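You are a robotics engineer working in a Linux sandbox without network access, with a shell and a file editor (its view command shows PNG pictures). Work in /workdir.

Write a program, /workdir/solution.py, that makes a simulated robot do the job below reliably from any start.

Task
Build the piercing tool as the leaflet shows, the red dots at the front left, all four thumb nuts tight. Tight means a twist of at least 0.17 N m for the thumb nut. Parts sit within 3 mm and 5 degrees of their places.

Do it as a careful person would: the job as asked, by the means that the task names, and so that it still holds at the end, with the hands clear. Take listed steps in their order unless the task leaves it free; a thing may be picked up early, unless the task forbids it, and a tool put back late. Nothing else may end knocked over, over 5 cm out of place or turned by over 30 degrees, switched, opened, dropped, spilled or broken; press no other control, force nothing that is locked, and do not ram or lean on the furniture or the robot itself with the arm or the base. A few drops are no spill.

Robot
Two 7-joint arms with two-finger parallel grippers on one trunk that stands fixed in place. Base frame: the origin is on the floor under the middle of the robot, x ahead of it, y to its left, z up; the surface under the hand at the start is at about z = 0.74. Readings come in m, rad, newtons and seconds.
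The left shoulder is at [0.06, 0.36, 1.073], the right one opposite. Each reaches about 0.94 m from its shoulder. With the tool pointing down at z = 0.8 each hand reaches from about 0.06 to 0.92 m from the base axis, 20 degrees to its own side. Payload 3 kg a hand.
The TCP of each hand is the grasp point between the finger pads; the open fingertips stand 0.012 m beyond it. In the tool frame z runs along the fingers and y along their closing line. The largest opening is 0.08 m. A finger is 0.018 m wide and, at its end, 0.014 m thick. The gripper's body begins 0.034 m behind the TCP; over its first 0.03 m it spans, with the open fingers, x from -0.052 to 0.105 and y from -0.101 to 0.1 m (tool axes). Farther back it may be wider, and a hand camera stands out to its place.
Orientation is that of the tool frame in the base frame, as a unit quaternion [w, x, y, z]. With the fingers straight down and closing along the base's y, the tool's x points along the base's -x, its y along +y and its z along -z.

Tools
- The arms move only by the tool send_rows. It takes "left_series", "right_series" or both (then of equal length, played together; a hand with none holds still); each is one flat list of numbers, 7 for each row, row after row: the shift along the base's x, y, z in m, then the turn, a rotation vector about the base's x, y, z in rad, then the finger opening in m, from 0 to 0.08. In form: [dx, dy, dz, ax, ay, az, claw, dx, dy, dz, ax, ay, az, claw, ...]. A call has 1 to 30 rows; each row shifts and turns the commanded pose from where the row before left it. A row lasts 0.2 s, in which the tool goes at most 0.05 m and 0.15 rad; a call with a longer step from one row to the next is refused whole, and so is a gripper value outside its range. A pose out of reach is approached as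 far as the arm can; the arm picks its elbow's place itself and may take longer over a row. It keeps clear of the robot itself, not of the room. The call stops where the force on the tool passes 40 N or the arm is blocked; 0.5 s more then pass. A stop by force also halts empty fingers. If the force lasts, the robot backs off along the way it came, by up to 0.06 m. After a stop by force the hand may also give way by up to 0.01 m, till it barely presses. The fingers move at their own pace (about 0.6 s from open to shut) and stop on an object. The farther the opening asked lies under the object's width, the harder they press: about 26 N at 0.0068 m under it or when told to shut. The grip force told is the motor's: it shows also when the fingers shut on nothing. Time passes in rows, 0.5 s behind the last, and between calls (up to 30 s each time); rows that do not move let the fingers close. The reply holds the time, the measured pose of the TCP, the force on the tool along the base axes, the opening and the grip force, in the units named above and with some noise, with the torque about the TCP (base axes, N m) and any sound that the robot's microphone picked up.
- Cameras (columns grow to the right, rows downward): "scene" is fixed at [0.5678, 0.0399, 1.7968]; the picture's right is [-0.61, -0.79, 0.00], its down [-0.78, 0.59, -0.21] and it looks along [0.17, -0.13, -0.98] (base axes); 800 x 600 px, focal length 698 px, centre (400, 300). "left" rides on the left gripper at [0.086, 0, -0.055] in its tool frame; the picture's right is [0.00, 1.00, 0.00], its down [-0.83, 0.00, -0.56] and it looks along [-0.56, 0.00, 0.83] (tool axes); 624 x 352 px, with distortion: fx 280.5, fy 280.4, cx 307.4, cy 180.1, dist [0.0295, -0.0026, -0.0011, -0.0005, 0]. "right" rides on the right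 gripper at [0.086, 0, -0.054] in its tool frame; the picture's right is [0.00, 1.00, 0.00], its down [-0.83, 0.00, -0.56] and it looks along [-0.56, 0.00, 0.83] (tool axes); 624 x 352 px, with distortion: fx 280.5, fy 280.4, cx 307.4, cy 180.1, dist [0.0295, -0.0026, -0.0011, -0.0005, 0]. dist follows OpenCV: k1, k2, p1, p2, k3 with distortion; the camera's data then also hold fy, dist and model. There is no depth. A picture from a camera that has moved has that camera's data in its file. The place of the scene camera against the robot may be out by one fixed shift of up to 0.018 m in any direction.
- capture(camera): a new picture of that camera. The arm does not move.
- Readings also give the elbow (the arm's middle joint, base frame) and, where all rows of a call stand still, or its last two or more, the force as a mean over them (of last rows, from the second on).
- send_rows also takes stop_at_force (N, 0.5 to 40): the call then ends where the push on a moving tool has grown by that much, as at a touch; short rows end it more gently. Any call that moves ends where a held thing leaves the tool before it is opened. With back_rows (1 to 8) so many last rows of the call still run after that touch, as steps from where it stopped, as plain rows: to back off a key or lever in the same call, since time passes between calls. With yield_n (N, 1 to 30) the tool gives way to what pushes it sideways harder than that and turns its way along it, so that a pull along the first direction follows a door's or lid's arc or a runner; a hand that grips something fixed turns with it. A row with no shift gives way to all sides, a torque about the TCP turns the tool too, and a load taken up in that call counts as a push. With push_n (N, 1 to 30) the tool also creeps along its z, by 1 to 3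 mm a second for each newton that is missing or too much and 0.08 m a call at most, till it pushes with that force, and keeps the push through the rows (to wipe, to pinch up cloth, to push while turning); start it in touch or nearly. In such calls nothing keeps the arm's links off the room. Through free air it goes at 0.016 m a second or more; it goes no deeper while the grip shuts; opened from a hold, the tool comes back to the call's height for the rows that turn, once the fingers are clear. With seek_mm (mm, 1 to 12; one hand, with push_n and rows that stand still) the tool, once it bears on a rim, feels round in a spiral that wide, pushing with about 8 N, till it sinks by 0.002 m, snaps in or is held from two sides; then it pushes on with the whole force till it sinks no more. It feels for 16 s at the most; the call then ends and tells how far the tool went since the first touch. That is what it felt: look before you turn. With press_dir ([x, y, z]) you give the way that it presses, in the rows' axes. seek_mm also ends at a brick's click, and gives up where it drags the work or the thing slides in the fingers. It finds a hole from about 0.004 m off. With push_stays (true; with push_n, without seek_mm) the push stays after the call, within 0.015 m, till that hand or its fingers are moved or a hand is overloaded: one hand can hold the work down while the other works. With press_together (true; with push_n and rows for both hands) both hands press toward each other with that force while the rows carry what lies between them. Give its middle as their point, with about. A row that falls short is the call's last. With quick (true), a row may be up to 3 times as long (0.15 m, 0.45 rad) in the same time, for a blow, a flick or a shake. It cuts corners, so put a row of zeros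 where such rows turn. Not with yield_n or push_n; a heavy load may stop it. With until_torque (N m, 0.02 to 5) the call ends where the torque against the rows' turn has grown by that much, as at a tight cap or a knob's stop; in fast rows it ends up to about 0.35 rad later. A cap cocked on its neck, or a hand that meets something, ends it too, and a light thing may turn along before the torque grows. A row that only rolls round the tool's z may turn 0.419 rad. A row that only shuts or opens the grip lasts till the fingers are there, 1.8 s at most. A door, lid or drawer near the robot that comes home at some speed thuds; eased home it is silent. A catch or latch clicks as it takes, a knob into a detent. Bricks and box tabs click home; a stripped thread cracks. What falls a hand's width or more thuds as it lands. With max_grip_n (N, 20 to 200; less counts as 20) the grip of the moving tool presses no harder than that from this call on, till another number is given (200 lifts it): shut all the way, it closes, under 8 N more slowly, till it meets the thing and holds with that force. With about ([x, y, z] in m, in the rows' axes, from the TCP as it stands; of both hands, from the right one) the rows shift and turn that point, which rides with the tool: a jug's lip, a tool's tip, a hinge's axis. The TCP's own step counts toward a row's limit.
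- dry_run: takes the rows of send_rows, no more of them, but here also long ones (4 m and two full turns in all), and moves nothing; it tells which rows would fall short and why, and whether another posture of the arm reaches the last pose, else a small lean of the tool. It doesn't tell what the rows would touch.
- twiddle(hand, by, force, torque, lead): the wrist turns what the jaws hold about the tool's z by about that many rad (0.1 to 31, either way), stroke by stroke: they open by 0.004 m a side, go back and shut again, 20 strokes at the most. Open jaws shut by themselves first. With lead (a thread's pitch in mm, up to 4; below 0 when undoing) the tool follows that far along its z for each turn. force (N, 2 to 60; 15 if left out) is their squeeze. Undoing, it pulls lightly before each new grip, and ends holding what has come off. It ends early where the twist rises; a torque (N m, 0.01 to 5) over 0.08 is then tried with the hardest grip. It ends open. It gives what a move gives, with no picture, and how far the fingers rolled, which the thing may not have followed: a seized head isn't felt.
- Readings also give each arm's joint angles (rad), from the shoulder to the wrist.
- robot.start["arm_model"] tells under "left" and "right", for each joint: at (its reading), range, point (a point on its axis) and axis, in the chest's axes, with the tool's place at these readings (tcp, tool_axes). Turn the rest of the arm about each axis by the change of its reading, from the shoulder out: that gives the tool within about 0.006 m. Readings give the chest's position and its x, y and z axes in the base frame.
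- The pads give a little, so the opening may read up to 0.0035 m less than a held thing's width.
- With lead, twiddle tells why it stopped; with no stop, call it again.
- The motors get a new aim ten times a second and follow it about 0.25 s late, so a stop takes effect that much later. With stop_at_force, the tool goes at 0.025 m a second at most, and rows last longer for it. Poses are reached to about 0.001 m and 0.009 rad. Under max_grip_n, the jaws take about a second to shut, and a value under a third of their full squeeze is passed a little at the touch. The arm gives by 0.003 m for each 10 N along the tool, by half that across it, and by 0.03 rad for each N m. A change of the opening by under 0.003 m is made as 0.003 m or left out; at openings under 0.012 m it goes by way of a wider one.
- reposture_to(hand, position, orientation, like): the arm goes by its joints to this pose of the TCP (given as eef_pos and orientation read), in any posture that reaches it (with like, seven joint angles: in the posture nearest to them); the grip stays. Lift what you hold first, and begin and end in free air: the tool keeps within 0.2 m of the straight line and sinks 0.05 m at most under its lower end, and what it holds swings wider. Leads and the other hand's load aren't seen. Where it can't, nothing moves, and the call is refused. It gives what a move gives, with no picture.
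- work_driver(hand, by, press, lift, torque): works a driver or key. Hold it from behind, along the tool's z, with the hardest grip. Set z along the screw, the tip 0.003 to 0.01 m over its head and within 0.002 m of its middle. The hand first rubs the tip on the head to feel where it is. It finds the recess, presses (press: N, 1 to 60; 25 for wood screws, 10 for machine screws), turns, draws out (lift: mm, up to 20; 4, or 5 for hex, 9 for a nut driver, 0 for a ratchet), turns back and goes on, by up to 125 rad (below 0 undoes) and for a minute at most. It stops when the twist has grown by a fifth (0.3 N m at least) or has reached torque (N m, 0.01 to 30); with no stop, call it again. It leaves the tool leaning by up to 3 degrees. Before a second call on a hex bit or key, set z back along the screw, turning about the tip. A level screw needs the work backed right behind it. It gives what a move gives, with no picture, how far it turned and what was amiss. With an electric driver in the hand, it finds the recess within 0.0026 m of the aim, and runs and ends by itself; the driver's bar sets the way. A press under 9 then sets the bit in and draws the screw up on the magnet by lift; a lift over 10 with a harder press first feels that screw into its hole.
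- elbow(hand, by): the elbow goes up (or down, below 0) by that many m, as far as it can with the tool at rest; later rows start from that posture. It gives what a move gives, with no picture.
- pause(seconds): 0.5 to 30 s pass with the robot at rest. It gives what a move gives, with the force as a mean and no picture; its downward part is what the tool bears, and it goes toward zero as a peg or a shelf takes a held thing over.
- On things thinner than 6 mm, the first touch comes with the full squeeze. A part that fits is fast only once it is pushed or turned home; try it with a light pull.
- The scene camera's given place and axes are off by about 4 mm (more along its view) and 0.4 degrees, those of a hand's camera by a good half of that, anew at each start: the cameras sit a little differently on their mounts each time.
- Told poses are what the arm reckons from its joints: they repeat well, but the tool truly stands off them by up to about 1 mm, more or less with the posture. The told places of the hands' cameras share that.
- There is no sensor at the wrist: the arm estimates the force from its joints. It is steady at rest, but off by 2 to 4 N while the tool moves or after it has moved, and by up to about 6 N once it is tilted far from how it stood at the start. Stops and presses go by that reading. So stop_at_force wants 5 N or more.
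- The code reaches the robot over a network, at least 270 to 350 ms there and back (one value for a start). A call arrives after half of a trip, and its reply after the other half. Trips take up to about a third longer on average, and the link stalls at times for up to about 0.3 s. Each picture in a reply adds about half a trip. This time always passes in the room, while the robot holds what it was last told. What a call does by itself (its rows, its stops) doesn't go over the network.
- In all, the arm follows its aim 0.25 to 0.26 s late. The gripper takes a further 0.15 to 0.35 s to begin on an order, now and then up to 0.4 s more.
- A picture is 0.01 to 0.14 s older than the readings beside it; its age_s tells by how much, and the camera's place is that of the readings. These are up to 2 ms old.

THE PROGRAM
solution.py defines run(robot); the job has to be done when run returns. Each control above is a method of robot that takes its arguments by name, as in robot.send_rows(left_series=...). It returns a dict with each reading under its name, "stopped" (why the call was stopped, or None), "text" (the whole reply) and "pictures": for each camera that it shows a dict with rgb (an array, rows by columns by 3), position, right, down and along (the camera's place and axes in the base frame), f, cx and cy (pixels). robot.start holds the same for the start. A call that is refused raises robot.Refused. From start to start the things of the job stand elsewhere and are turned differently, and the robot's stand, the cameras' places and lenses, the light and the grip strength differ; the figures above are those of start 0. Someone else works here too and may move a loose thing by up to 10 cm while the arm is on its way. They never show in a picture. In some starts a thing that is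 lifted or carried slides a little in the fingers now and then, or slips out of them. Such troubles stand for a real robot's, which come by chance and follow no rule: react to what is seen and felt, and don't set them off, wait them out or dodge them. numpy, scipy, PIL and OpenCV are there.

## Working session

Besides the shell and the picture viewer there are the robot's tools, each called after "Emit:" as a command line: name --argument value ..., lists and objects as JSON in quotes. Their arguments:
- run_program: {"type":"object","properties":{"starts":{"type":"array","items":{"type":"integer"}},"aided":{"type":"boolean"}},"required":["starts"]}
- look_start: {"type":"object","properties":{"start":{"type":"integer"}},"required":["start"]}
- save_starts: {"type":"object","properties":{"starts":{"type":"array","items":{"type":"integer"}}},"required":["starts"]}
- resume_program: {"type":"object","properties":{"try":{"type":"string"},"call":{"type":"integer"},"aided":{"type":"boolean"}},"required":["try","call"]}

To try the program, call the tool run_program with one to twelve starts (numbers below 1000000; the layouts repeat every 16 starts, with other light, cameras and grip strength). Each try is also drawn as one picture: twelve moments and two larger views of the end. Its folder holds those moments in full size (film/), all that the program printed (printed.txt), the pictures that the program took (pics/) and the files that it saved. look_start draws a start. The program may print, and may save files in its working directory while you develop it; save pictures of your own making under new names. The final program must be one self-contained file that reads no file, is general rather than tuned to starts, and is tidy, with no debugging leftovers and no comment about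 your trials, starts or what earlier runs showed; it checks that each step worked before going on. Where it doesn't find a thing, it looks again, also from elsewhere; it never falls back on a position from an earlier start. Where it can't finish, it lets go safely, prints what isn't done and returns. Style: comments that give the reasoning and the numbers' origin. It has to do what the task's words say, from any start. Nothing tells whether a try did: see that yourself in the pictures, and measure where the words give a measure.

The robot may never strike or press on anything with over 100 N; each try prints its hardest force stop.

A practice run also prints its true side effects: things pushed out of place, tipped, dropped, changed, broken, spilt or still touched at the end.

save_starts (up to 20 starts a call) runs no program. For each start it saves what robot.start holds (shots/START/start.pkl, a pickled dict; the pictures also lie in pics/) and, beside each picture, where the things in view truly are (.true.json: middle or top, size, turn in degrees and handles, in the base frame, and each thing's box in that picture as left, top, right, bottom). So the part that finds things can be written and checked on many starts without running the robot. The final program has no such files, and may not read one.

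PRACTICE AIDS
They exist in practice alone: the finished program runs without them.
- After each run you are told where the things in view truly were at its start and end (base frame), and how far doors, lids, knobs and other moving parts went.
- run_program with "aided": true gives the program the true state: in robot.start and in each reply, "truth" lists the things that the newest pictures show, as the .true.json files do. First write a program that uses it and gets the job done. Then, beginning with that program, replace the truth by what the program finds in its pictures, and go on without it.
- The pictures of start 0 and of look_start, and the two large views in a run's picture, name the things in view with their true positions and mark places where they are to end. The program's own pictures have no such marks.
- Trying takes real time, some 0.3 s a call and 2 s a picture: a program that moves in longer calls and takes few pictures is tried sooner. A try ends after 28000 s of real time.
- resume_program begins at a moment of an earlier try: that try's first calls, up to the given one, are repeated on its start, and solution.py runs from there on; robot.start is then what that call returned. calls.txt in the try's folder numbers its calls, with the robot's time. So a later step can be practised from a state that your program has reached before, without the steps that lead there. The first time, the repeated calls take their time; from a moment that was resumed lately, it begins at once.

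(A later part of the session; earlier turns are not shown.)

View /workdir/v/leaf.png

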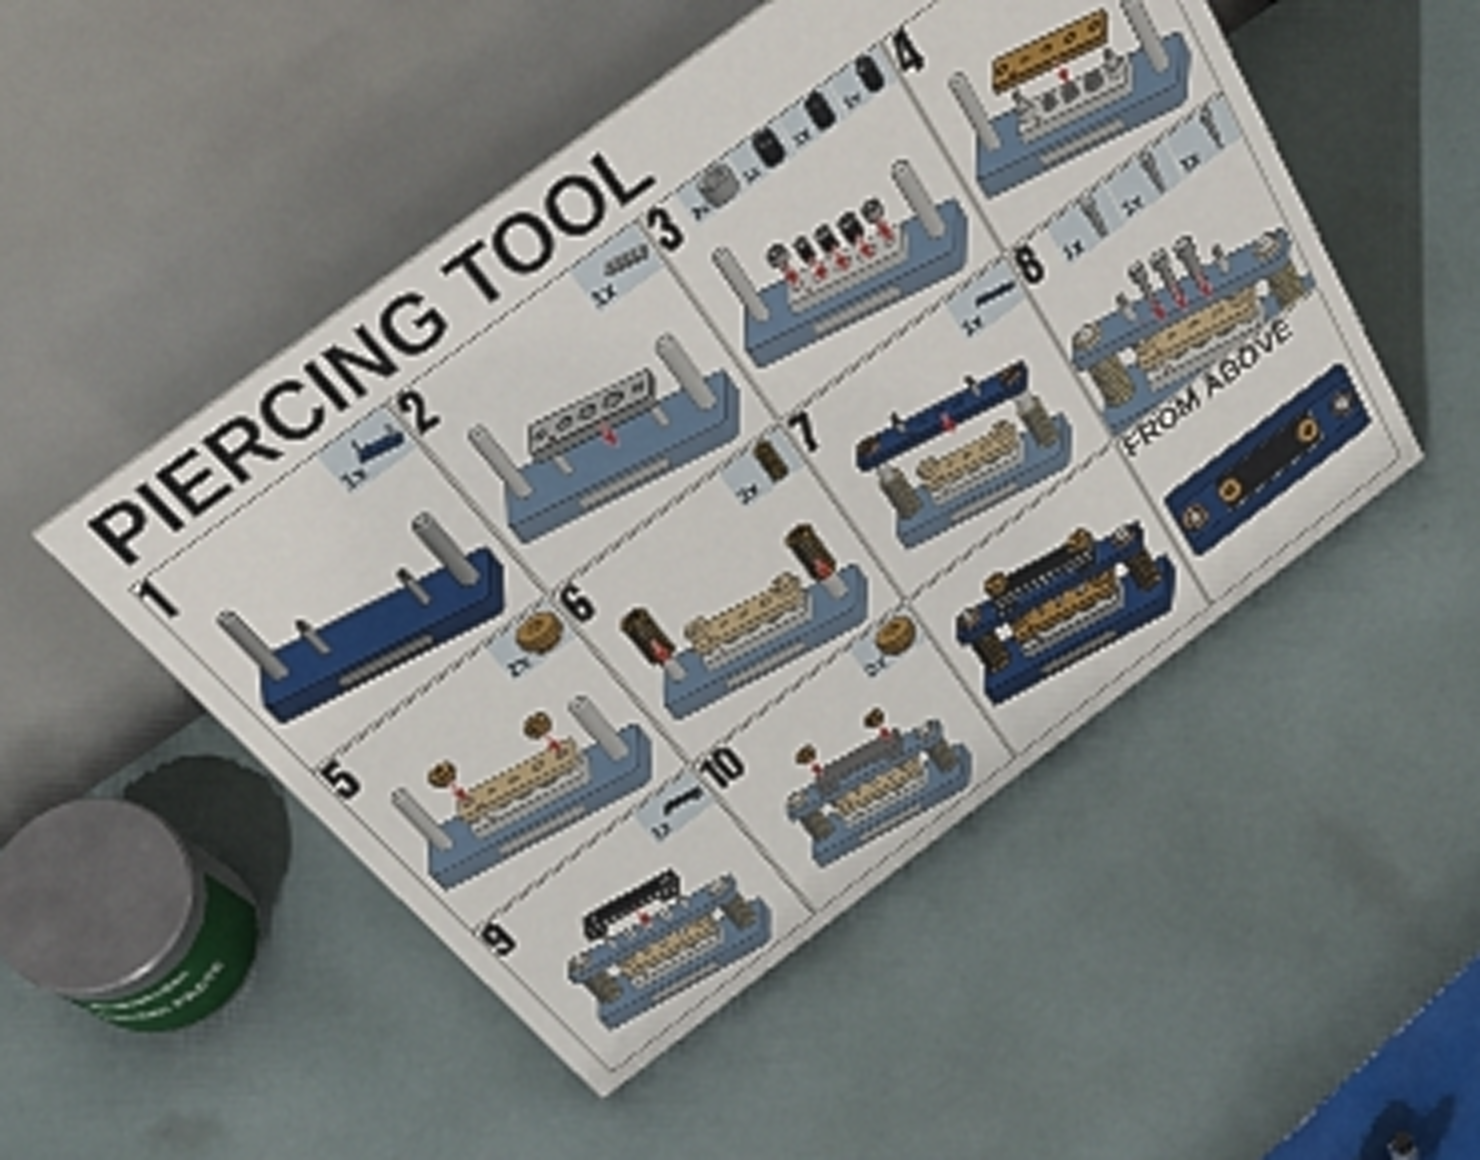

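View /workdir/v/scene0.png

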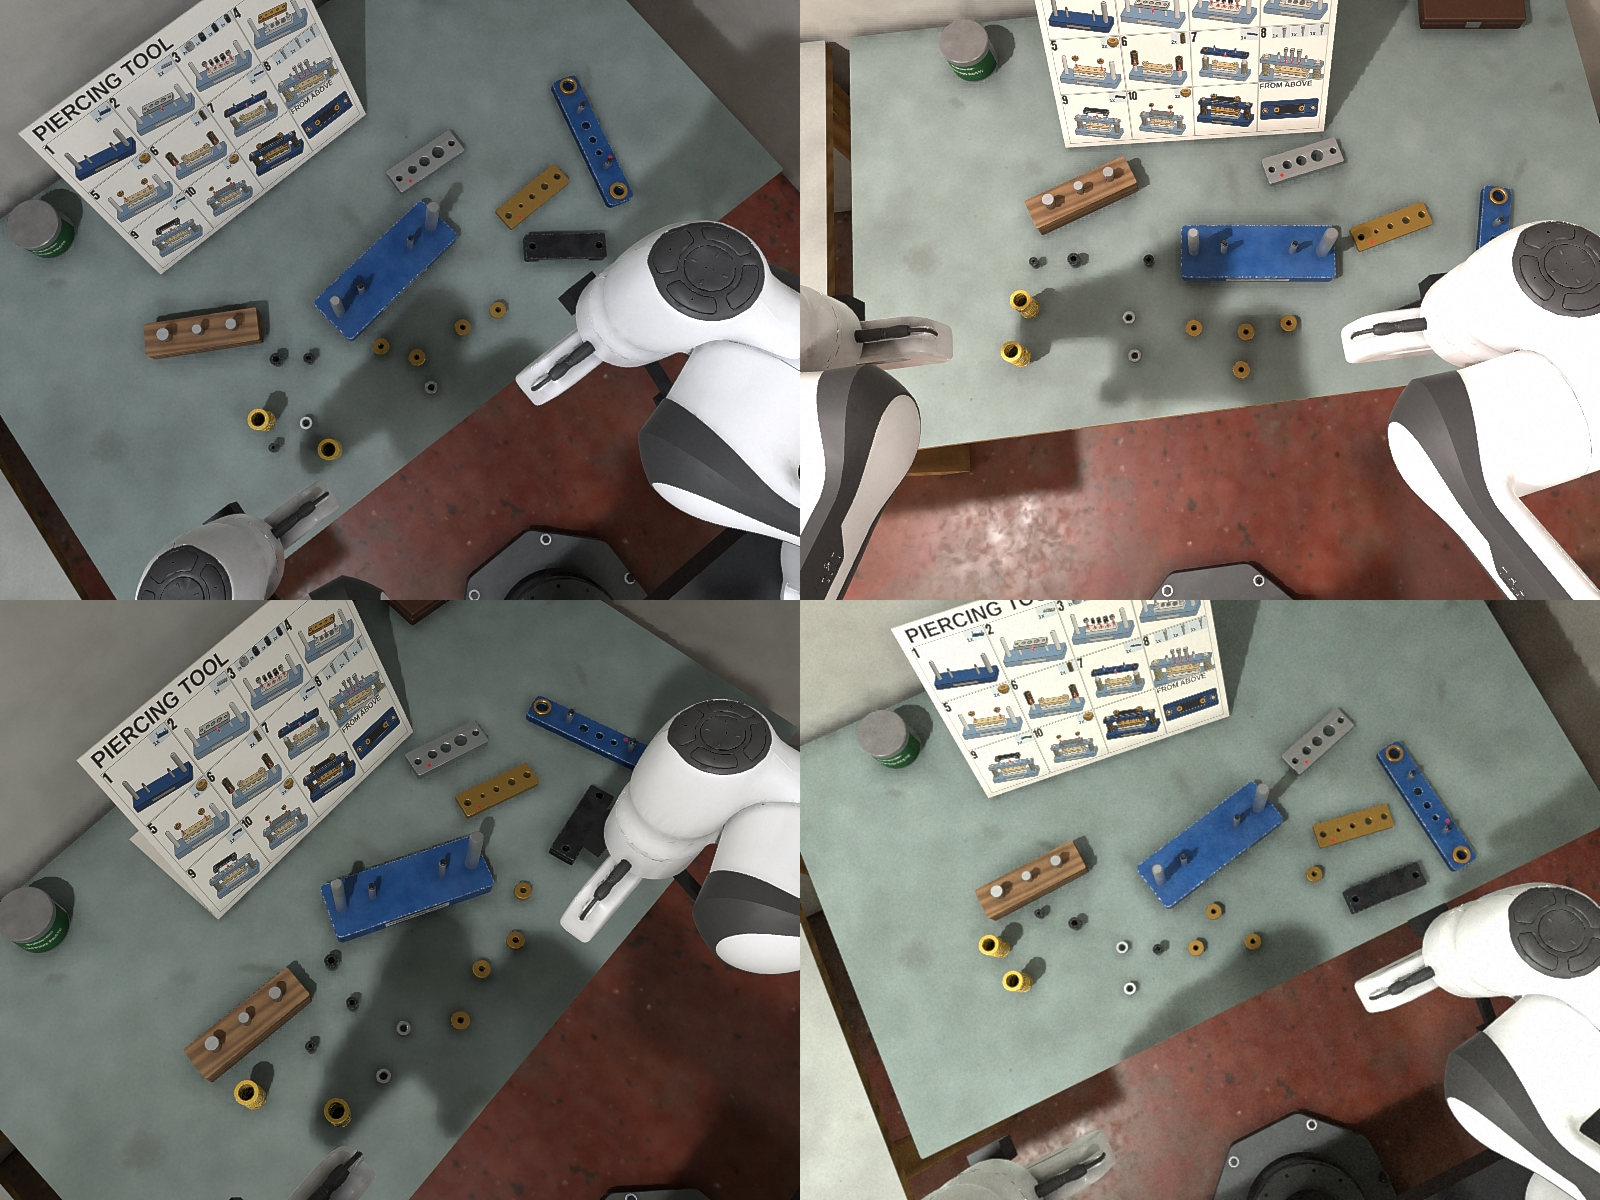

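View /workdir/v/scene1.png

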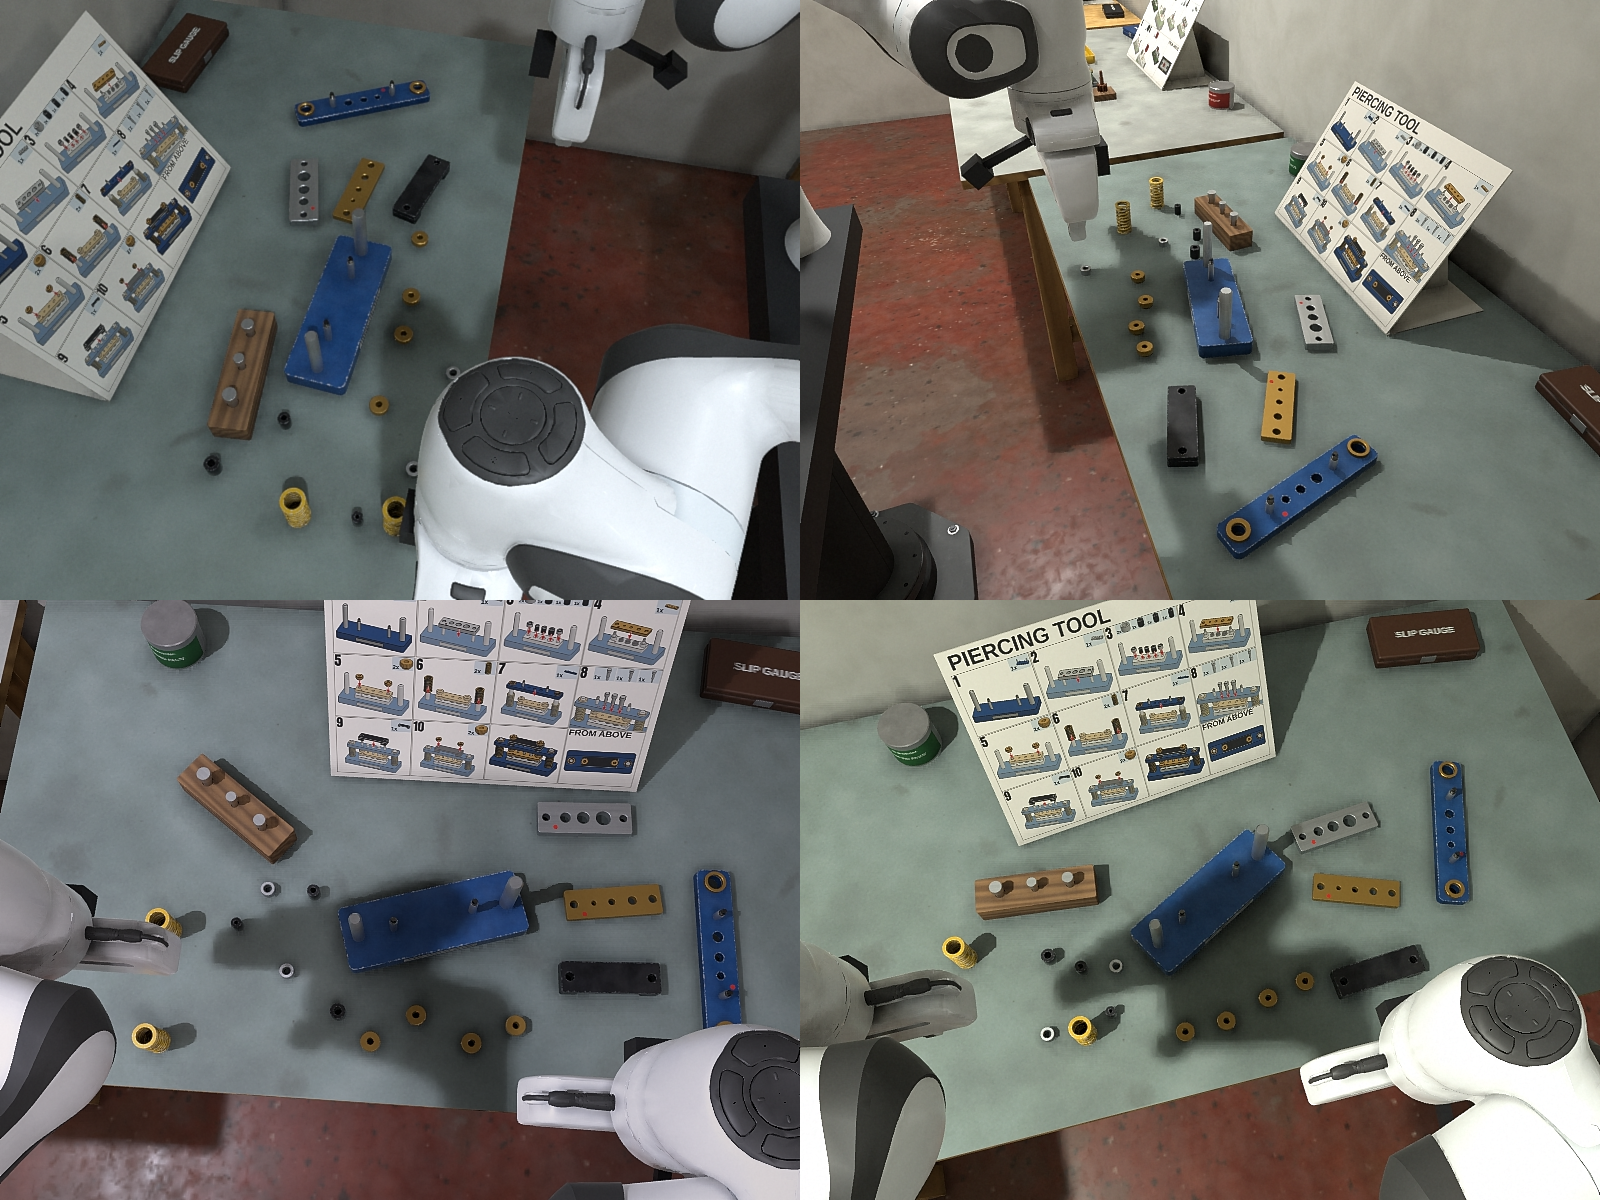

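View /workdir/v/scene2.png

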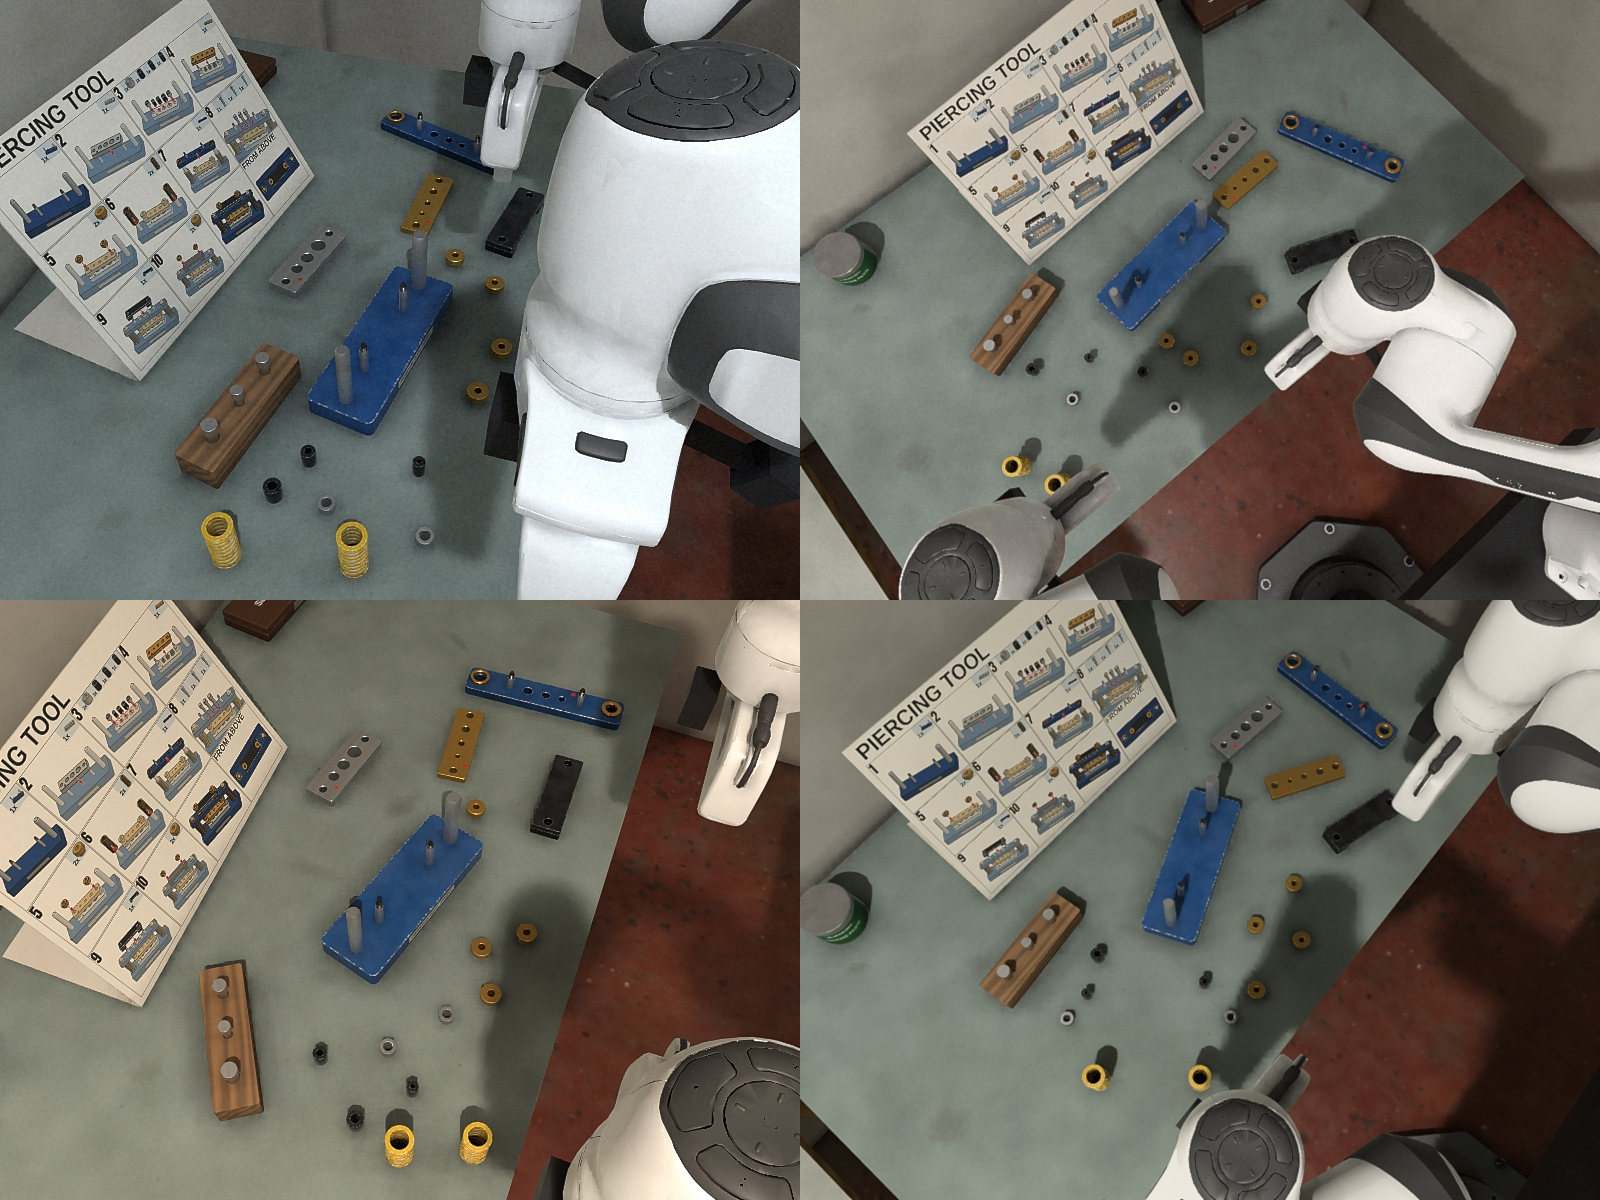

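View /workdir/v/scene3.png

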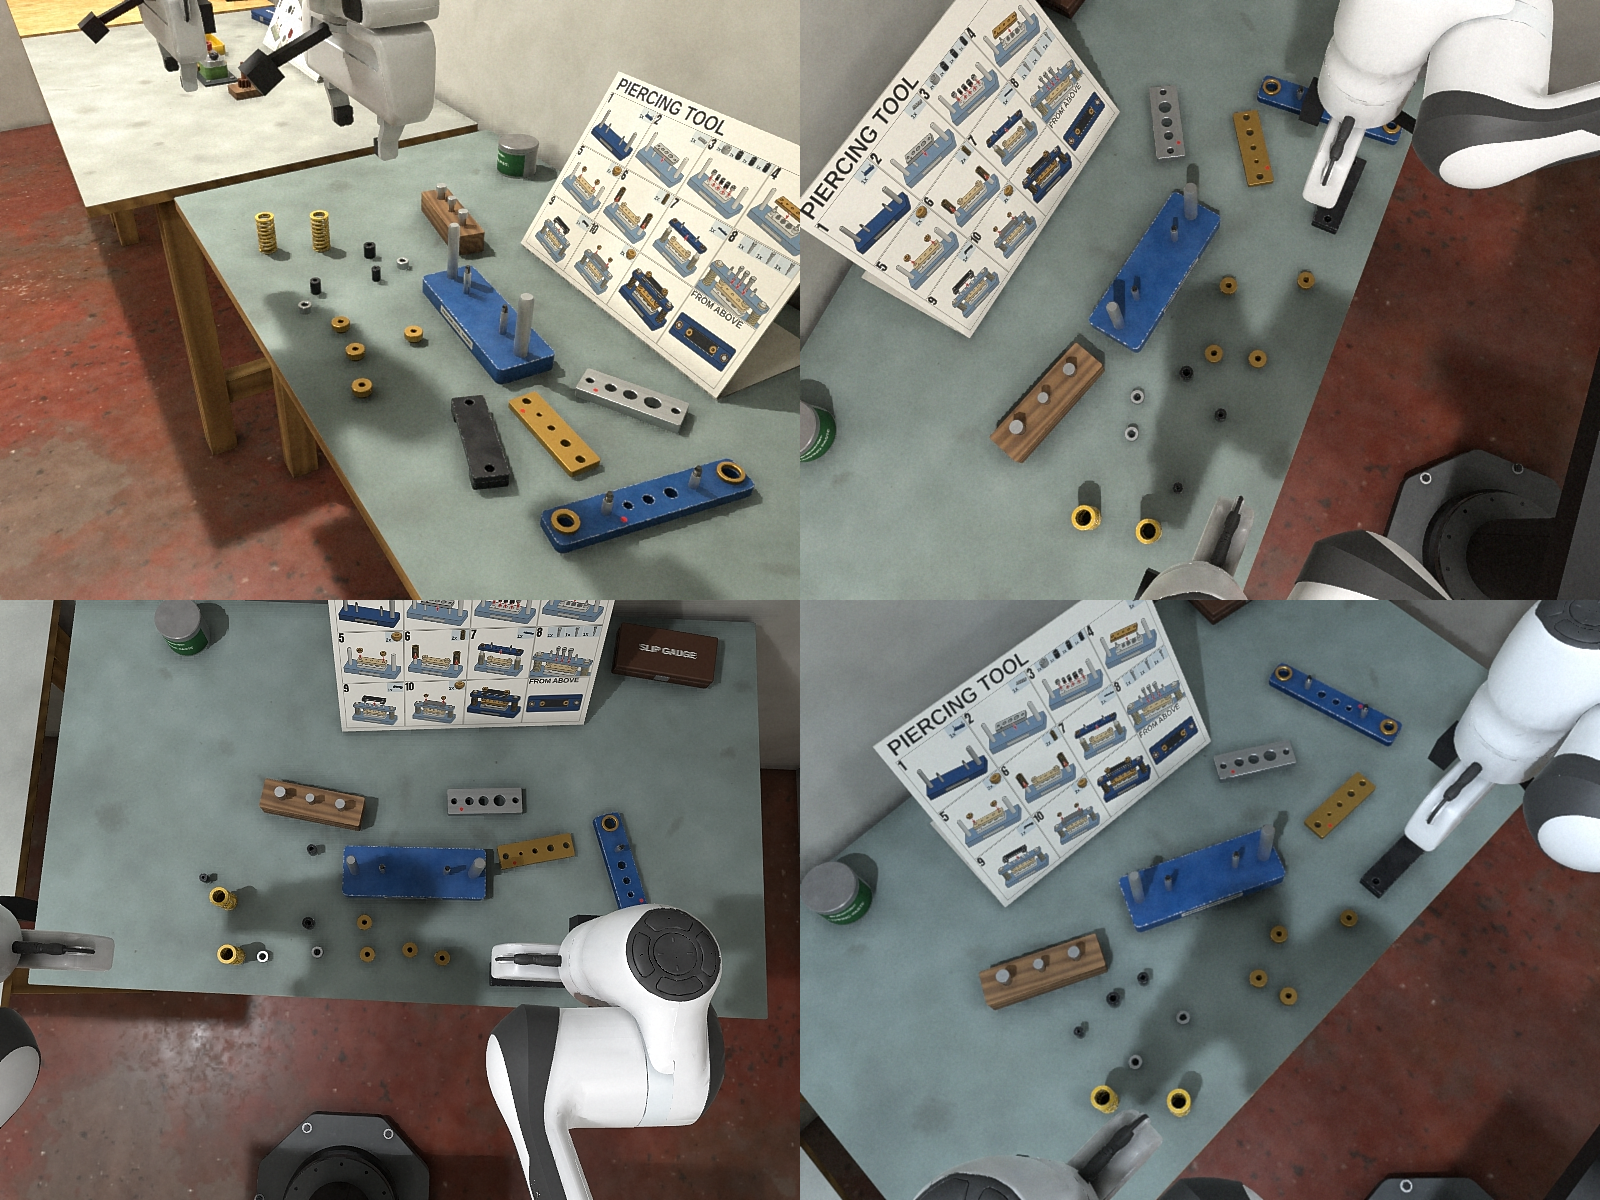

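```bash
cd /workdir; python3 -c "
import json,pickle,collections
T=collections.defaultdict(list)
for i in range(16):
    d=pickle.load(open(f'shots/{i}/start.pkl','rb'))
    print(i,d['left_eef_pos'],d['right_eef_pos'],d['left_orientation'],d['pictures']['scene']['position'],d['pictures']['scene']['f'], d['pictures']['left']['f'])
    seen={}
    for c in ['scene','left','right']:
        for t in json.load(open(f'shots/{i}/pics/000_{c}.true.json'))['things']:
            seen[(t['name'],tuple(t['centre']))]=t
    for t in seen.values(): T[t['name']].append((i,t))
for n,l in T.items():
    print(n,len(l),set(tuple(t['size']) for i,t in l),set(tuple(t['foot_top_z']) for i,t in l))
    print('   ',' '.join('%d:(%.2f,%.2f%s)'%(i,t['centre'][0],t['centre'][1],(',%d'%t['yaw']) if t['size'][0]>.05 else '') for i,t in l))
"
```

```text
0 [0.5725, 0.2238, 1.0004] [0.5325, -0.19, 1.086] [0.0, 0.0, 1.0, 0.0] [0.5678 0.0399 1.7968] 697.8 280.5
1 [0.6131, 0.3163, 1.0657] [0.5595, -0.2656, 1.0711] [0.001, 0.001, 1.0, 0.0] [ 0.4616 -0.0099  1.7882] 698.9 280.5
2 [0.5923, 0.3047, 1.0663] [0.5865, -0.1922, 0.9933] [0.0, 0.001, 1.0, 0.0] [0.5507 0.2003 1.7442] 751.4 280.5
3 [0.478, 0.2503, 1.0666] [0.4935, -0.2456, 1.0339] [0.0, 0.001, 1.0, 0.0] [0.5621 0.0104 1.7836] 669.7 280.5
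4 [0.5413, 0.244, 0.9962] [0.5068, -0.2587, 1.0321] [0.0, 0.0, 1.0, 0.0] [0.5727 0.3796 1.5943] 709.9 280.5
5 [0.5981, 0.2885, 1.0737] [0.5368, -0.2178, 1.0187] [0.0, 0.001, 1.0, 0.0] [ 0.4573 -0.8715  1.3689] 600.6 280.5
6 [0.65, 0.2278, 0.9971] [0.5381, -0.277, 1.0658] [0.0, 0.001, 1.0, 0.0] [ 0.5058 -0.0895  1.7629] 806.5 280.5
7 [0.6273, 0.2487, 1.0937] [0.497, -0.2105, 1.028] [0.0, 0.001, 1.0, 0.0] [ 0.456  -0.0048  1.7324] 720.9 280.5
8 [0.5401, 0.2385, 1.0749] [0.6436, -0.1926, 1.0058] [0.0, 0.0, 1.0, 0.0] [0.5679 0.5109 1.5033] 808.2 280.5
9 [0.5859, 0.2129, 1.0436] [0.5513, -0.1934, 0.9903] [0.0, 0.0, 1.0, 0.0] [0.5404 0.0374 1.787 ] 635.5 280.5
10 [0.4931, 0.2475, 1.0684] [0.4916, -0.1684, 1.0827] [0.0, 0.0, 1.0, -0.001] [0.5915 0.3773 1.6508] 824.2 280.5
11 [0.5259, 0.1634, 0.9976] [0.5956, -0.3205, 1.0134] [0.001, 0.0, 1.0, 0.0] [0.5576 0.1665 1.7255] 693.2 280.5
12 [0.534, 0.1951, 1.0558] [0.6175, -0.1893, 1.0916] [0.001, 0.0, 1.0, 0.0] [ 0.3417 -0.799   1.3407] 726.5 280.5
13 [0.6011, 0.2487, 1.0003] [0.6355, -0.2593, 1.0155] [0.001, 0.001, 1.0, 0.0] [0.628  0.1761 1.7322] 718.2 280.5
14 [0.5823, 0.2756, 1.0958] [0.5947, -0.3254, 1.0577] [0.002, 0.001, 1.0, 0.0] [ 0.5557 -0.119   1.805 ] 644.7 280.5
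15 [0.5753, 0.2837, 1.0949] [0.5824, -0.2912, 1.0477] [0.0, 0.001, 1.0, 0.0] [0.5201 0.1838 1.7429] 721.2 280.5
bolster 16 {(0.236, 0.084, 0.112)} {(0.74, 0.852)}
    0:(0.79,-0.11,-82) 1:(0.77,-0.14,-98) 2:(0.82,-0.11,-118) 3:(0.79,-0.11,-78) 4:(0.75,-0.10,-93) 5:(0.77,-0.14,-104) 6:(0.77,-0.11,-73) 7:(0.80,-0.10,-61) 8:(0.76,-0.09,-100) 9:(0.82,-0.12,-83) 10:(0.77,-0.12,-105) 11:(0.81,-0.12,-68) 12:(0.82,-0.12,-95) 13:(0.82,-0.12,-98) 14:(0.75,-0.14,-89) 15:(0.81,-0.11,-115)
die plate 16 {(0.126, 0.044, 0.014)} {(0.74, 0.754)}
    0:(0.90,-0.27,-92) 1:(0.91,-0.23,-79) 2:(0.93,-0.32,-108) 3:(0.87,-0.35,-73) 4:(0.86,-0.30,-74) 5:(0.90,-0.23,-110) 6:(0.93,-0.31,-87) 7:(0.87,-0.32,-84) 8:(0.90,-0.21,-103) 9:(0.92,-0.35,-82) 10:(0.92,-0.29,-101) 11:(0.90,-0.36,-97) 12:(0.89,-0.34,-60) 13:(0.90,-0.35,-60) 14:(0.88,-0.25,-86) 15:(0.89,-0.32,-121)
small die button 16 {(0.014, 0.014, 0.022)} {(0.74, 0.762)}
    0:(0.68,0.19) 1:(0.80,0.20) 2:(0.76,0.15) 3:(0.80,0.18) 4:(0.66,0.18) 5:(0.81,0.20) 6:(0.75,0.14) 7:(0.67,0.07) 8:(0.67,0.06) 9:(0.78,0.07) 10:(0.67,0.11) 11:(0.80,0.13) 12:(0.74,0.06) 13:(0.67,0.15) 14:(0.73,0.21) 15:(0.77,0.17)
small punch 16 {(0.014, 0.014, 0.055)} {(0.746, 0.801)}
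    0:(0.88,0.17) 1:(0.90,0.12) 2:(0.84,0.18) 3:(0.85,0.17) 4:(0.85,0.03) 5:(0.88,0.11) 6:(0.91,0.16) 7:(0.87,0.13) 8:(0.88,0.05) 9:(0.90,0.13) 10:(0.89,0.13) 11:(0.91,0.13) 12:(0.93,0.14) 13:(0.88,0.11) 14:(0.86,0.04) 15:(0.86,0.15)
medium die button 16 {(0.016, 0.016, 0.022)} {(0.74, 0.762)}
    0:(0.75,0.07) 1:(0.78,0.03) 2:(0.76,0.07) 3:(0.67,0.03) 4:(0.78,0.08) 5:(0.82,0.09) 6:(0.80,0.05) 7:(0.74,0.10) 8:(0.79,0.08) 9:(0.70,0.01) 10:(0.78,0.11) 11:(0.69,0.01) 12:(0.65,0.07) 13:(0.65,0.04) 14:(0.79,0.03) 15:(0.76,0.06)
medium punch 16 {(0.016, 0.016, 0.055)} {(0.746, 0.801)}
    0:(0.86,0.13) 1:(0.91,0.07) 2:(0.83,0.13) 3:(0.86,0.12) 4:(0.86,-0.02) 5:(0.88,0.06) 6:(0.88,0.12) 7:(0.86,0.09) 8:(0.87,-0.00) 9:(0.91,0.08) 10:(0.91,0.09) 11:(0.91,0.08) 12:(0.92,0.09) 13:(0.86,0.07) 14:(0.85,-0.01) 15:(0.84,0.10)
large die button 16 {(0.02, 0.02, 0.022)} {(0.74, 0.762)}
    0:(0.78,0.11) 1:(0.80,0.14) 2:(0.82,0.04) 3:(0.76,0.13) 4:(0.85,0.15) 5:(0.79,0.03) 6:(0.65,0.00) 7:(0.77,0.14) 8:(0.81,0.13) 9:(0.82,0.15) 10:(0.72,0.16) 11:(0.83,0.08) 12:(0.77,0.12) 13:(0.72,0.00) 14:(0.66,0.03) 15:(0.77,0.10)
large punch 16 {(0.018, 0.018, 0.055)} {(0.746, 0.801)}
    0:(0.90,0.22) 1:(0.88,0.17) 2:(0.85,0.23) 3:(0.85,0.21) 4:(0.84,0.08) 5:(0.88,0.16) 6:(0.94,0.20) 7:(0.87,0.18) 8:(0.89,0.10) 9:(0.88,0.18) 10:(0.86,0.17) 11:(0.90,0.18) 12:(0.94,0.19) 13:(0.89,0.16) 14:(0.87,0.08) 15:(0.89,0.19)
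spacer 32 {(0.019, 0.019, 0.012)} {(0.74, 0.752)}
    0:(0.61,-0.05) 0:(0.68,0.13) 1:(0.64,0.07) 1:(0.69,0.07) 2:(0.69,0.05) 2:(0.66,0.11) 3:(0.70,0.08) 3:(0.64,0.10) 4:(0.58,-0.04) 4:(0.61,0.10) 5:(0.75,0.09) 5:(0.58,0.05) 6:(0.80,0.11) 6:(0.70,0.07) 7:(0.73,0.05) 7:(0.67,0.16) 8:(0.75,0.12) 8:(0.65,0.13) 9:(0.62,0.01) 9:(0.74,0.13) 10:(0.72,0.07) 10:(0.67,0.01) 11:(0.62,0.02) 11:(0.80,0.17) 12:(0.80,0.07) 12:(0.62,0.03) 13:(0.77,0.06) 13:(0.76,0.11) 14:(0.61,0.01) 14:(0.60,0.10) 15:(0.68,0.05) 15:(0.68,0.14)
stripper plate 16 {(0.126, 0.04, 0.01)} {(0.74, 0.75)}
    0:(0.75,-0.37,-88) 1:(0.79,-0.35,-76) 2:(0.82,-0.32,-111) 3:(0.71,-0.34,-99) 4:(0.78,-0.32,-98) 5:(0.77,-0.37,-121) 6:(0.82,-0.34,-82) 7:(0.76,-0.32,-110) 8:(0.77,-0.37,-94) 9:(0.85,-0.34,-87) 10:(0.79,-0.39,-84) 11:(0.77,-0.35,-121) 12:(0.78,-0.34,-92) 13:(0.76,-0.36,-57) 14:(0.80,-0.34,-77) 15:(0.74,-0.35,-91)
die spring 32 {(0.03, 0.03, 0.061)} {(0.74, 0.801)}
    0:(0.62,0.12) 0:(0.72,0.17) 1:(0.66,0.24) 1:(0.73,0.22) 2:(0.67,0.18) 2:(0.77,0.24) 3:(0.72,0.25) 3:(0.78,0.26) 4:(0.61,0.17) 4:(0.73,0.18) 5:(0.69,0.17) 5:(0.79,0.25) 6:(0.60,0.23) 6:(0.74,0.23) 7:(0.65,0.11) 7:(0.80,0.25) 8:(0.83,0.20) 8:(0.71,0.17) 9:(0.71,0.26) 9:(0.65,0.22) 10:(0.59,0.14) 10:(0.66,0.18) 11:(0.60,0.12) 11:(0.71,0.20) 12:(0.63,0.22) 12:(0.71,0.19) 13:(0.68,0.21) 13:(0.76,0.23) 14:(0.60,0.15) 14:(0.69,0.17) 15:(0.60,0.14) 15:(0.67,0.20)
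punch holder 16 {(0.232, 0.044, 0.042)} {(0.74, 0.782)}
    0:(0.77,-0.51,-16) 1:(0.72,-0.50,-17) 2:(0.77,-0.50,12) 3:(0.69,-0.46,4) 4:(0.82,-0.51,28) 5:(0.73,-0.51,15) 6:(0.75,-0.48,2) 7:(0.82,-0.48,-18) 8:(0.78,-0.51,-19) 9:(0.79,-0.51,24) 10:(0.70,-0.51,3) 11:(0.82,-0.50,-4) 12:(0.80,-0.47,-10) 13:(0.68,-0.47,2) 14:(0.76,-0.49,17) 15:(0.87,-0.49,12)
backing plate 16 {(0.126, 0.04, 0.019)} {(0.74, 0.759)}
    0:(0.65,-0.36,-126) 1:(0.64,-0.36,-75) 2:(0.69,-0.36,-81) 3:(0.60,-0.33,-94) 4:(0.69,-0.34,-105) 5:(0.63,-0.36,-109) 6:(0.71,-0.34,-87) 7:(0.64,-0.31,-87) 8:(0.64,-0.36,-101) 9:(0.67,-0.35,-111) 10:(0.63,-0.34,-89) 11:(0.66,-0.34,-106) 12:(0.69,-0.31,-111) 13:(0.61,-0.34,-91) 14:(0.59,-0.34,-89) 15:(0.62,-0.34,-91)
thumb nut 16 {(0.025, 0.025, 0.015)} {(0.74, 0.755)}
    0:(0.70,-0.03) 1:(0.59,-0.09) 2:(0.64,-0.01) 3:(0.65,-0.02) 4:(0.67,0.03) 5:(0.67,-0.01) 6:(0.61,-0.04) 7:(0.62,-0.03) 8:(0.62,-0.13) 9:(0.62,-0.14) 10:(0.63,-0.03) 11:(0.62,-0.03) 12:(0.61,-0.17) 13:(0.69,-0.04) 14:(0.61,-0.07) 15:(0.60,-0.07)
```

```bash
cd /workdir; mkdir -p dev; cat > dev/base.py <<'EOF'
import numpy as np, cv2, pickle, os, time
from scipy.spatial.transform import Rotation as Rot
DOWN=np.diag([-1.,1.,-1.])
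def Rz(a): return Rot.from_rotvec([0,0,a]).as_matrix()
def Ry(a): return Rot.from_rotvec([0,a,0]).as_matrix()
def Rx(a): return Rot.from_rotvec([a,0,0]).as_matrix()
def q2R(q): return Rot.from_quat([q[1],q[2],q[3],q[0]]).as_matrix()
class B:
    def __init__(s,robot):
        s.r=robot; s.last=robot.start; s.n=0
        s.w={h:robot.start[h+'_gripper_width'] for h in('left','right')}
    def pose(s,h): return np.array(s.last[h+'_eef_pos']),q2R(s.last[h+'_orientation'])
    def move(s,h,p,R=None,w=None,step=0.04,**kw):
        p0,R0=s.pose(h)
        R=R0 if R is None else R
        if w is not None: s.w[h]=w
        d=np.array(p)-p0; rv=Rot.from_matrix(R@R0.T).as_rotvec()
        n=int(max(1,np.ceil(np.linalg.norm(d)/step),np.ceil(np.linalg.norm(rv)/0.14)))
        rows=[list(d/n)+list(rv/n)+[min(0.08,s.w[h])]]*n
        for i in range(0,n,30):
            s.last=s.r.send_rows(**{h+'_series':[float(x) for r in rows[i:i+30] for x in r]},**kw)
        print('move',h,np.round(p,4),'->',s.last[h+'_eef_pos'],s.last['stopped'],s.last[h+'_wrist_force'],list(s.last['pictures']))
        return s.last
    def cap(s,c,name):
        r=s.r.capture(camera=c)
        pic=r['pictures'][c]
        d=dict(pic=pic,read={k:v for k,v in {**s.last,**r}.items() if k not in('pictures',)})
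        pickle.dump(d,open(f'{name}.pkl','wb'))
        return pic
EOF
cat dev/base.py > solution.py; cat >> solution.py <<'EOF'
def run(robot):
    print(os.getcwd()); print(dir(robot))
    b=B(robot)
    t=time.time()
    r=b.move('left',[0.55,0.40,1.05]); print(time.time()-t); print(r['text']); print(r.keys())
    # leaflet
    for i,(y) in enumerate([0.05,-0.1]):
        b.move('right',[0.85,y,1.02],Ry(-0.45)@DOWN)
        t=time.time()
        b.cap('right',f'leaf{i}'); print(time.time()-t)
        b.move('right',[0.90,y,0.94],Ry(-0.45)@DOWN)
        b.cap('right',f'leafb{i}')
    print(robot.capture(camera='scene')['text'])
    b.move('right',[0.80,-0.11,1.0],DOWN)
    b.cap('right','bol0')
    b.move('right',[0.80,-0.11,0.9],DOWN)
    b.cap('right','bol1')
    b.move('right',[0.74,-0.11,0.9],DOWN)
    b.cap('right','bol2')
    b.move('right',[0.90,-0.27,0.9],DOWN)
    b.move('right',[0.90,-0.27,0.81],DOWN)
    b.cap('right','die')
    b.move('right',[0.76,-0.37,0.81],DOWN)
    b.cap('right','strip')
    b.move('right',[0.66,-0.356,0.81],DOWN)
    b.cap('right','back')
    b.move('right',[0.767,-0.509,0.85],Rz(1.2)@DOWN)
    b.cap('right','holder')
    b.move('right',[0.67,-0.08,0.9],DOWN)
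    b.move('right',[0.66,-0.08,0.80],DOWN)
    b.cap('right','nuts')
    b.move('right',[0.55,-0.3,1.0],DOWN)
    b.move('left',[0.77,0.12,0.9],DOWN)
    b.move('left',[0.77,0.12,0.83],DOWN)
    b.cap('left','buttons')
    b.move('left',[0.87,0.17,0.84],DOWN)
    b.cap('left','punches')
    b.move('left',[0.66,0.15,0.84],DOWN)
    b.cap('left','springs')
EOF
```

```text
(no output)
```

Emit:
run_program --starts '[0]' --aided true

```text
start 0: the program ran to its end; ended at 49 s after 36 calls; force stops 0; side effects: none; picture: runs/002_start0/film.png
truly, at the start (base frame, m): bolster middle [0.793, -0.109, 0.796], turned -82.0 degrees; die plate middle [0.901, -0.27, 0.747], turned -92.0 degrees; small die button middle [0.678, 0.186, 0.751], turned -86.0 degrees; small punch middle [0.881, 0.172, 0.773], turned -118.0 degrees; medium die button middle [0.754, 0.067, 0.751], turned -124.0 degrees; medium punch middle [0.857, 0.128, 0.773], turned -118.0 degrees; large die button middle [0.782, 0.107, 0.751], turned -69.0 degrees; large punch middle [0.904, 0.216, 0.773], turned -118.0 degrees; spacer middle [0.608, -0.054, 0.746], turned -90.0 degrees; spacer middle [0.679, 0.127, 0.746], turned -55.0 degrees; stripper plate middle [0.75, -0.371, 0.745], turned -88.0 degrees; die spring middle [0.624, 0.12, 0.77], turned -118.0 degrees; die spring middle [0.719, 0.175, 0.77], turned -81.0 degrees; punch holder middle [0.767, -0.509, 0.761], turned -16.0 degrees; backing plate middle [0.654, -0.356, 0.75], turned -126.0 degrees; thumb nut middle [0.703, -0.031, 0.747], turned -60.0 degrees
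truly, at the end (base frame, m): bolster middle [0.793, -0.109, 0.796], turned -82.0 degrees; die plate middle [0.901, -0.27, 0.747], turned -92.0 degrees; small die button middle [0.678, 0.186, 0.751], turned -86.0 degrees; small punch middle [0.881, 0.172, 0.773], turned -118.0 degrees; medium die button middle [0.754, 0.067, 0.751], turned -124.0 degrees; medium punch middle [0.857, 0.128, 0.773], turned -118.0 degrees; large die button middle [0.782, 0.107, 0.751], turned -69.0 degrees; large punch middle [0.904, 0.216, 0.773], turned -118.0 degrees; spacer middle [0.608, -0.054, 0.746], turned -90.0 degrees; spacer middle [0.679, 0.127, 0.746], turned -55.0 degrees; stripper plate middle [0.75, -0.371, 0.745], turned -88.0 degrees; die spring middle [0.624, 0.12, 0.77], turned -118.0 degrees; die spring middle [0.719, 0.175, 0.77], turned -81.0 degrees; punch holder middle [0.767, -0.509, 0.761], turned -16.0 degrees; backing plate middle [0.654, -0.356, 0.75], turned -126.0 degrees; thumb nut middle [0.703, -0.031, 0.747], turned -60.0 degrees
ce: [0.1, -0.9, -0.3]
right_ft_torque: [-0.01, 0.14, 0.08]
right_gripper_width: 0.0799
right_grip_force: 0.0
right_joint angles: [0.248, -0.147, 0.094, 2.197, 0.016, 1.091, 0.335]
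right_elbow: [0.0921, -0.344, 1.3981]
left joints allow a turn about the tool's z of: [3.665, -2.094]
chest position: [0.0002, -0.0002, 1.073]
chest axes: [[1.0, 0.0001, -0.0001], [-0.0001, 1.0, 0.0002], [0.0001, -0.0002, 1.0]]
dict_keys(['stopped', 'text', 'time_s', 'left_eef_pos', 'left_orientation', 'left_wrist_force', 'left_ft_torque', 'left_gripper_width', 'left_grip_force', 'left_joint angles', 'left_elbow', 'right_eef_pos', 'right_orientation', 'right_wrist_force', 'right_ft_torque', 'right_gripper_width', 'right_grip_force', 'right_joint angles', 'right_elbow', "left joints allow a turn about the tool's z of", 'chest position', 'chest axes', 'truth', 'pictures'])
move right [0.85 0.05 1.02] -> [0.8328, 0.0364, 1.0231] None [0.2, -1.6, -0.4] []
0.7115845680236816
move right [0.9  0.05 0.94] -> [0.8329, 0.0367, 1.0221] None [0.4, -1.3, 0.0] []
move right [ 0.85 -0.1   1.02] -> [0.8503, -0.099, 1.0199] None [-0.6, -0.6, -0.3] []
0.6741797924041748
move right [ 0.9  -0.1   0.94] -> [0.9001, -0.1019, 0.9399] None [1.1, -1.7, 0.0] []
taken
move right [ 0.8  -0.11  1.  ] -> [0.7997, -0.1093, 1.0002] None [0.6, -1.3, -0.3] []
move right [ 0.8  -0.11  0.9 ] -> [0.7999, -0.1096, 0.9008] None [0.5, -1.6, 0.6] []
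move right [ 0.74 -0.11  0.9 ] -> [0.74, -0.1099, 0.8994] None [0.2, -1.3, 0.8] []
move right [ 0.9  -0.27  0.9 ] -> [0.8544, -0.2264, 0.9008] None [-1.3, -0.5, 1.9] []
move right [ 0.9  -0.27  0.81] -> [0.8556, -0.2294, 0.894] None [0.4, -0.8, 0.3] []
move right [ 0.76 -0.37  0.81] -> [0.7602, -0.3696, 0.8111] None [1.0, -1.1, 0.3] []
move right [ 0.66  -0.356  0.81 ] -> [0.6599, -0.3563, 0.8092] None [0.5, -1.6, 0.2] []
move right [ 0.767 -0.509  0.85 ] -> [0.767, -0.5089, 0.8499] None [-0.1, -0.7, -0.5] []
move right [ 0.67 -0.08  0.9 ] -> [0.6694, -0.0811, 0.8998] None [-0.3, -1.9, 0.5] []
move right [ 0.66 -0.08  0.8 ] -> [0.6604, -0.079, 0.8003] None [0.9, -0.6, 1.4] []
move right [ 0.55 -0.3   1.  ] -> [0.5503, -0.3005, 1.0001] None [0.4, -1.6, 0.0] []
move left [0.77 0.12 0.9 ] -> [0.7697, 0.1199, 0.9005] None [0.1, 0.7, -0.4] []
move left [0.77 0.12 0.83] -> [0.7698, 0.1194, 0.8293] None [0.0, 0.2, -0.7] []
move left [0.87 0.17 0.84] -> [0.8409, 0.1563, 0.8373] None [0.4, -0.2, -1.2] []
move left [0.66 0.15 0.84] -> [0.6601, 0.1508, 0.8401] None [0.9, 0.4, -0.1] []
```

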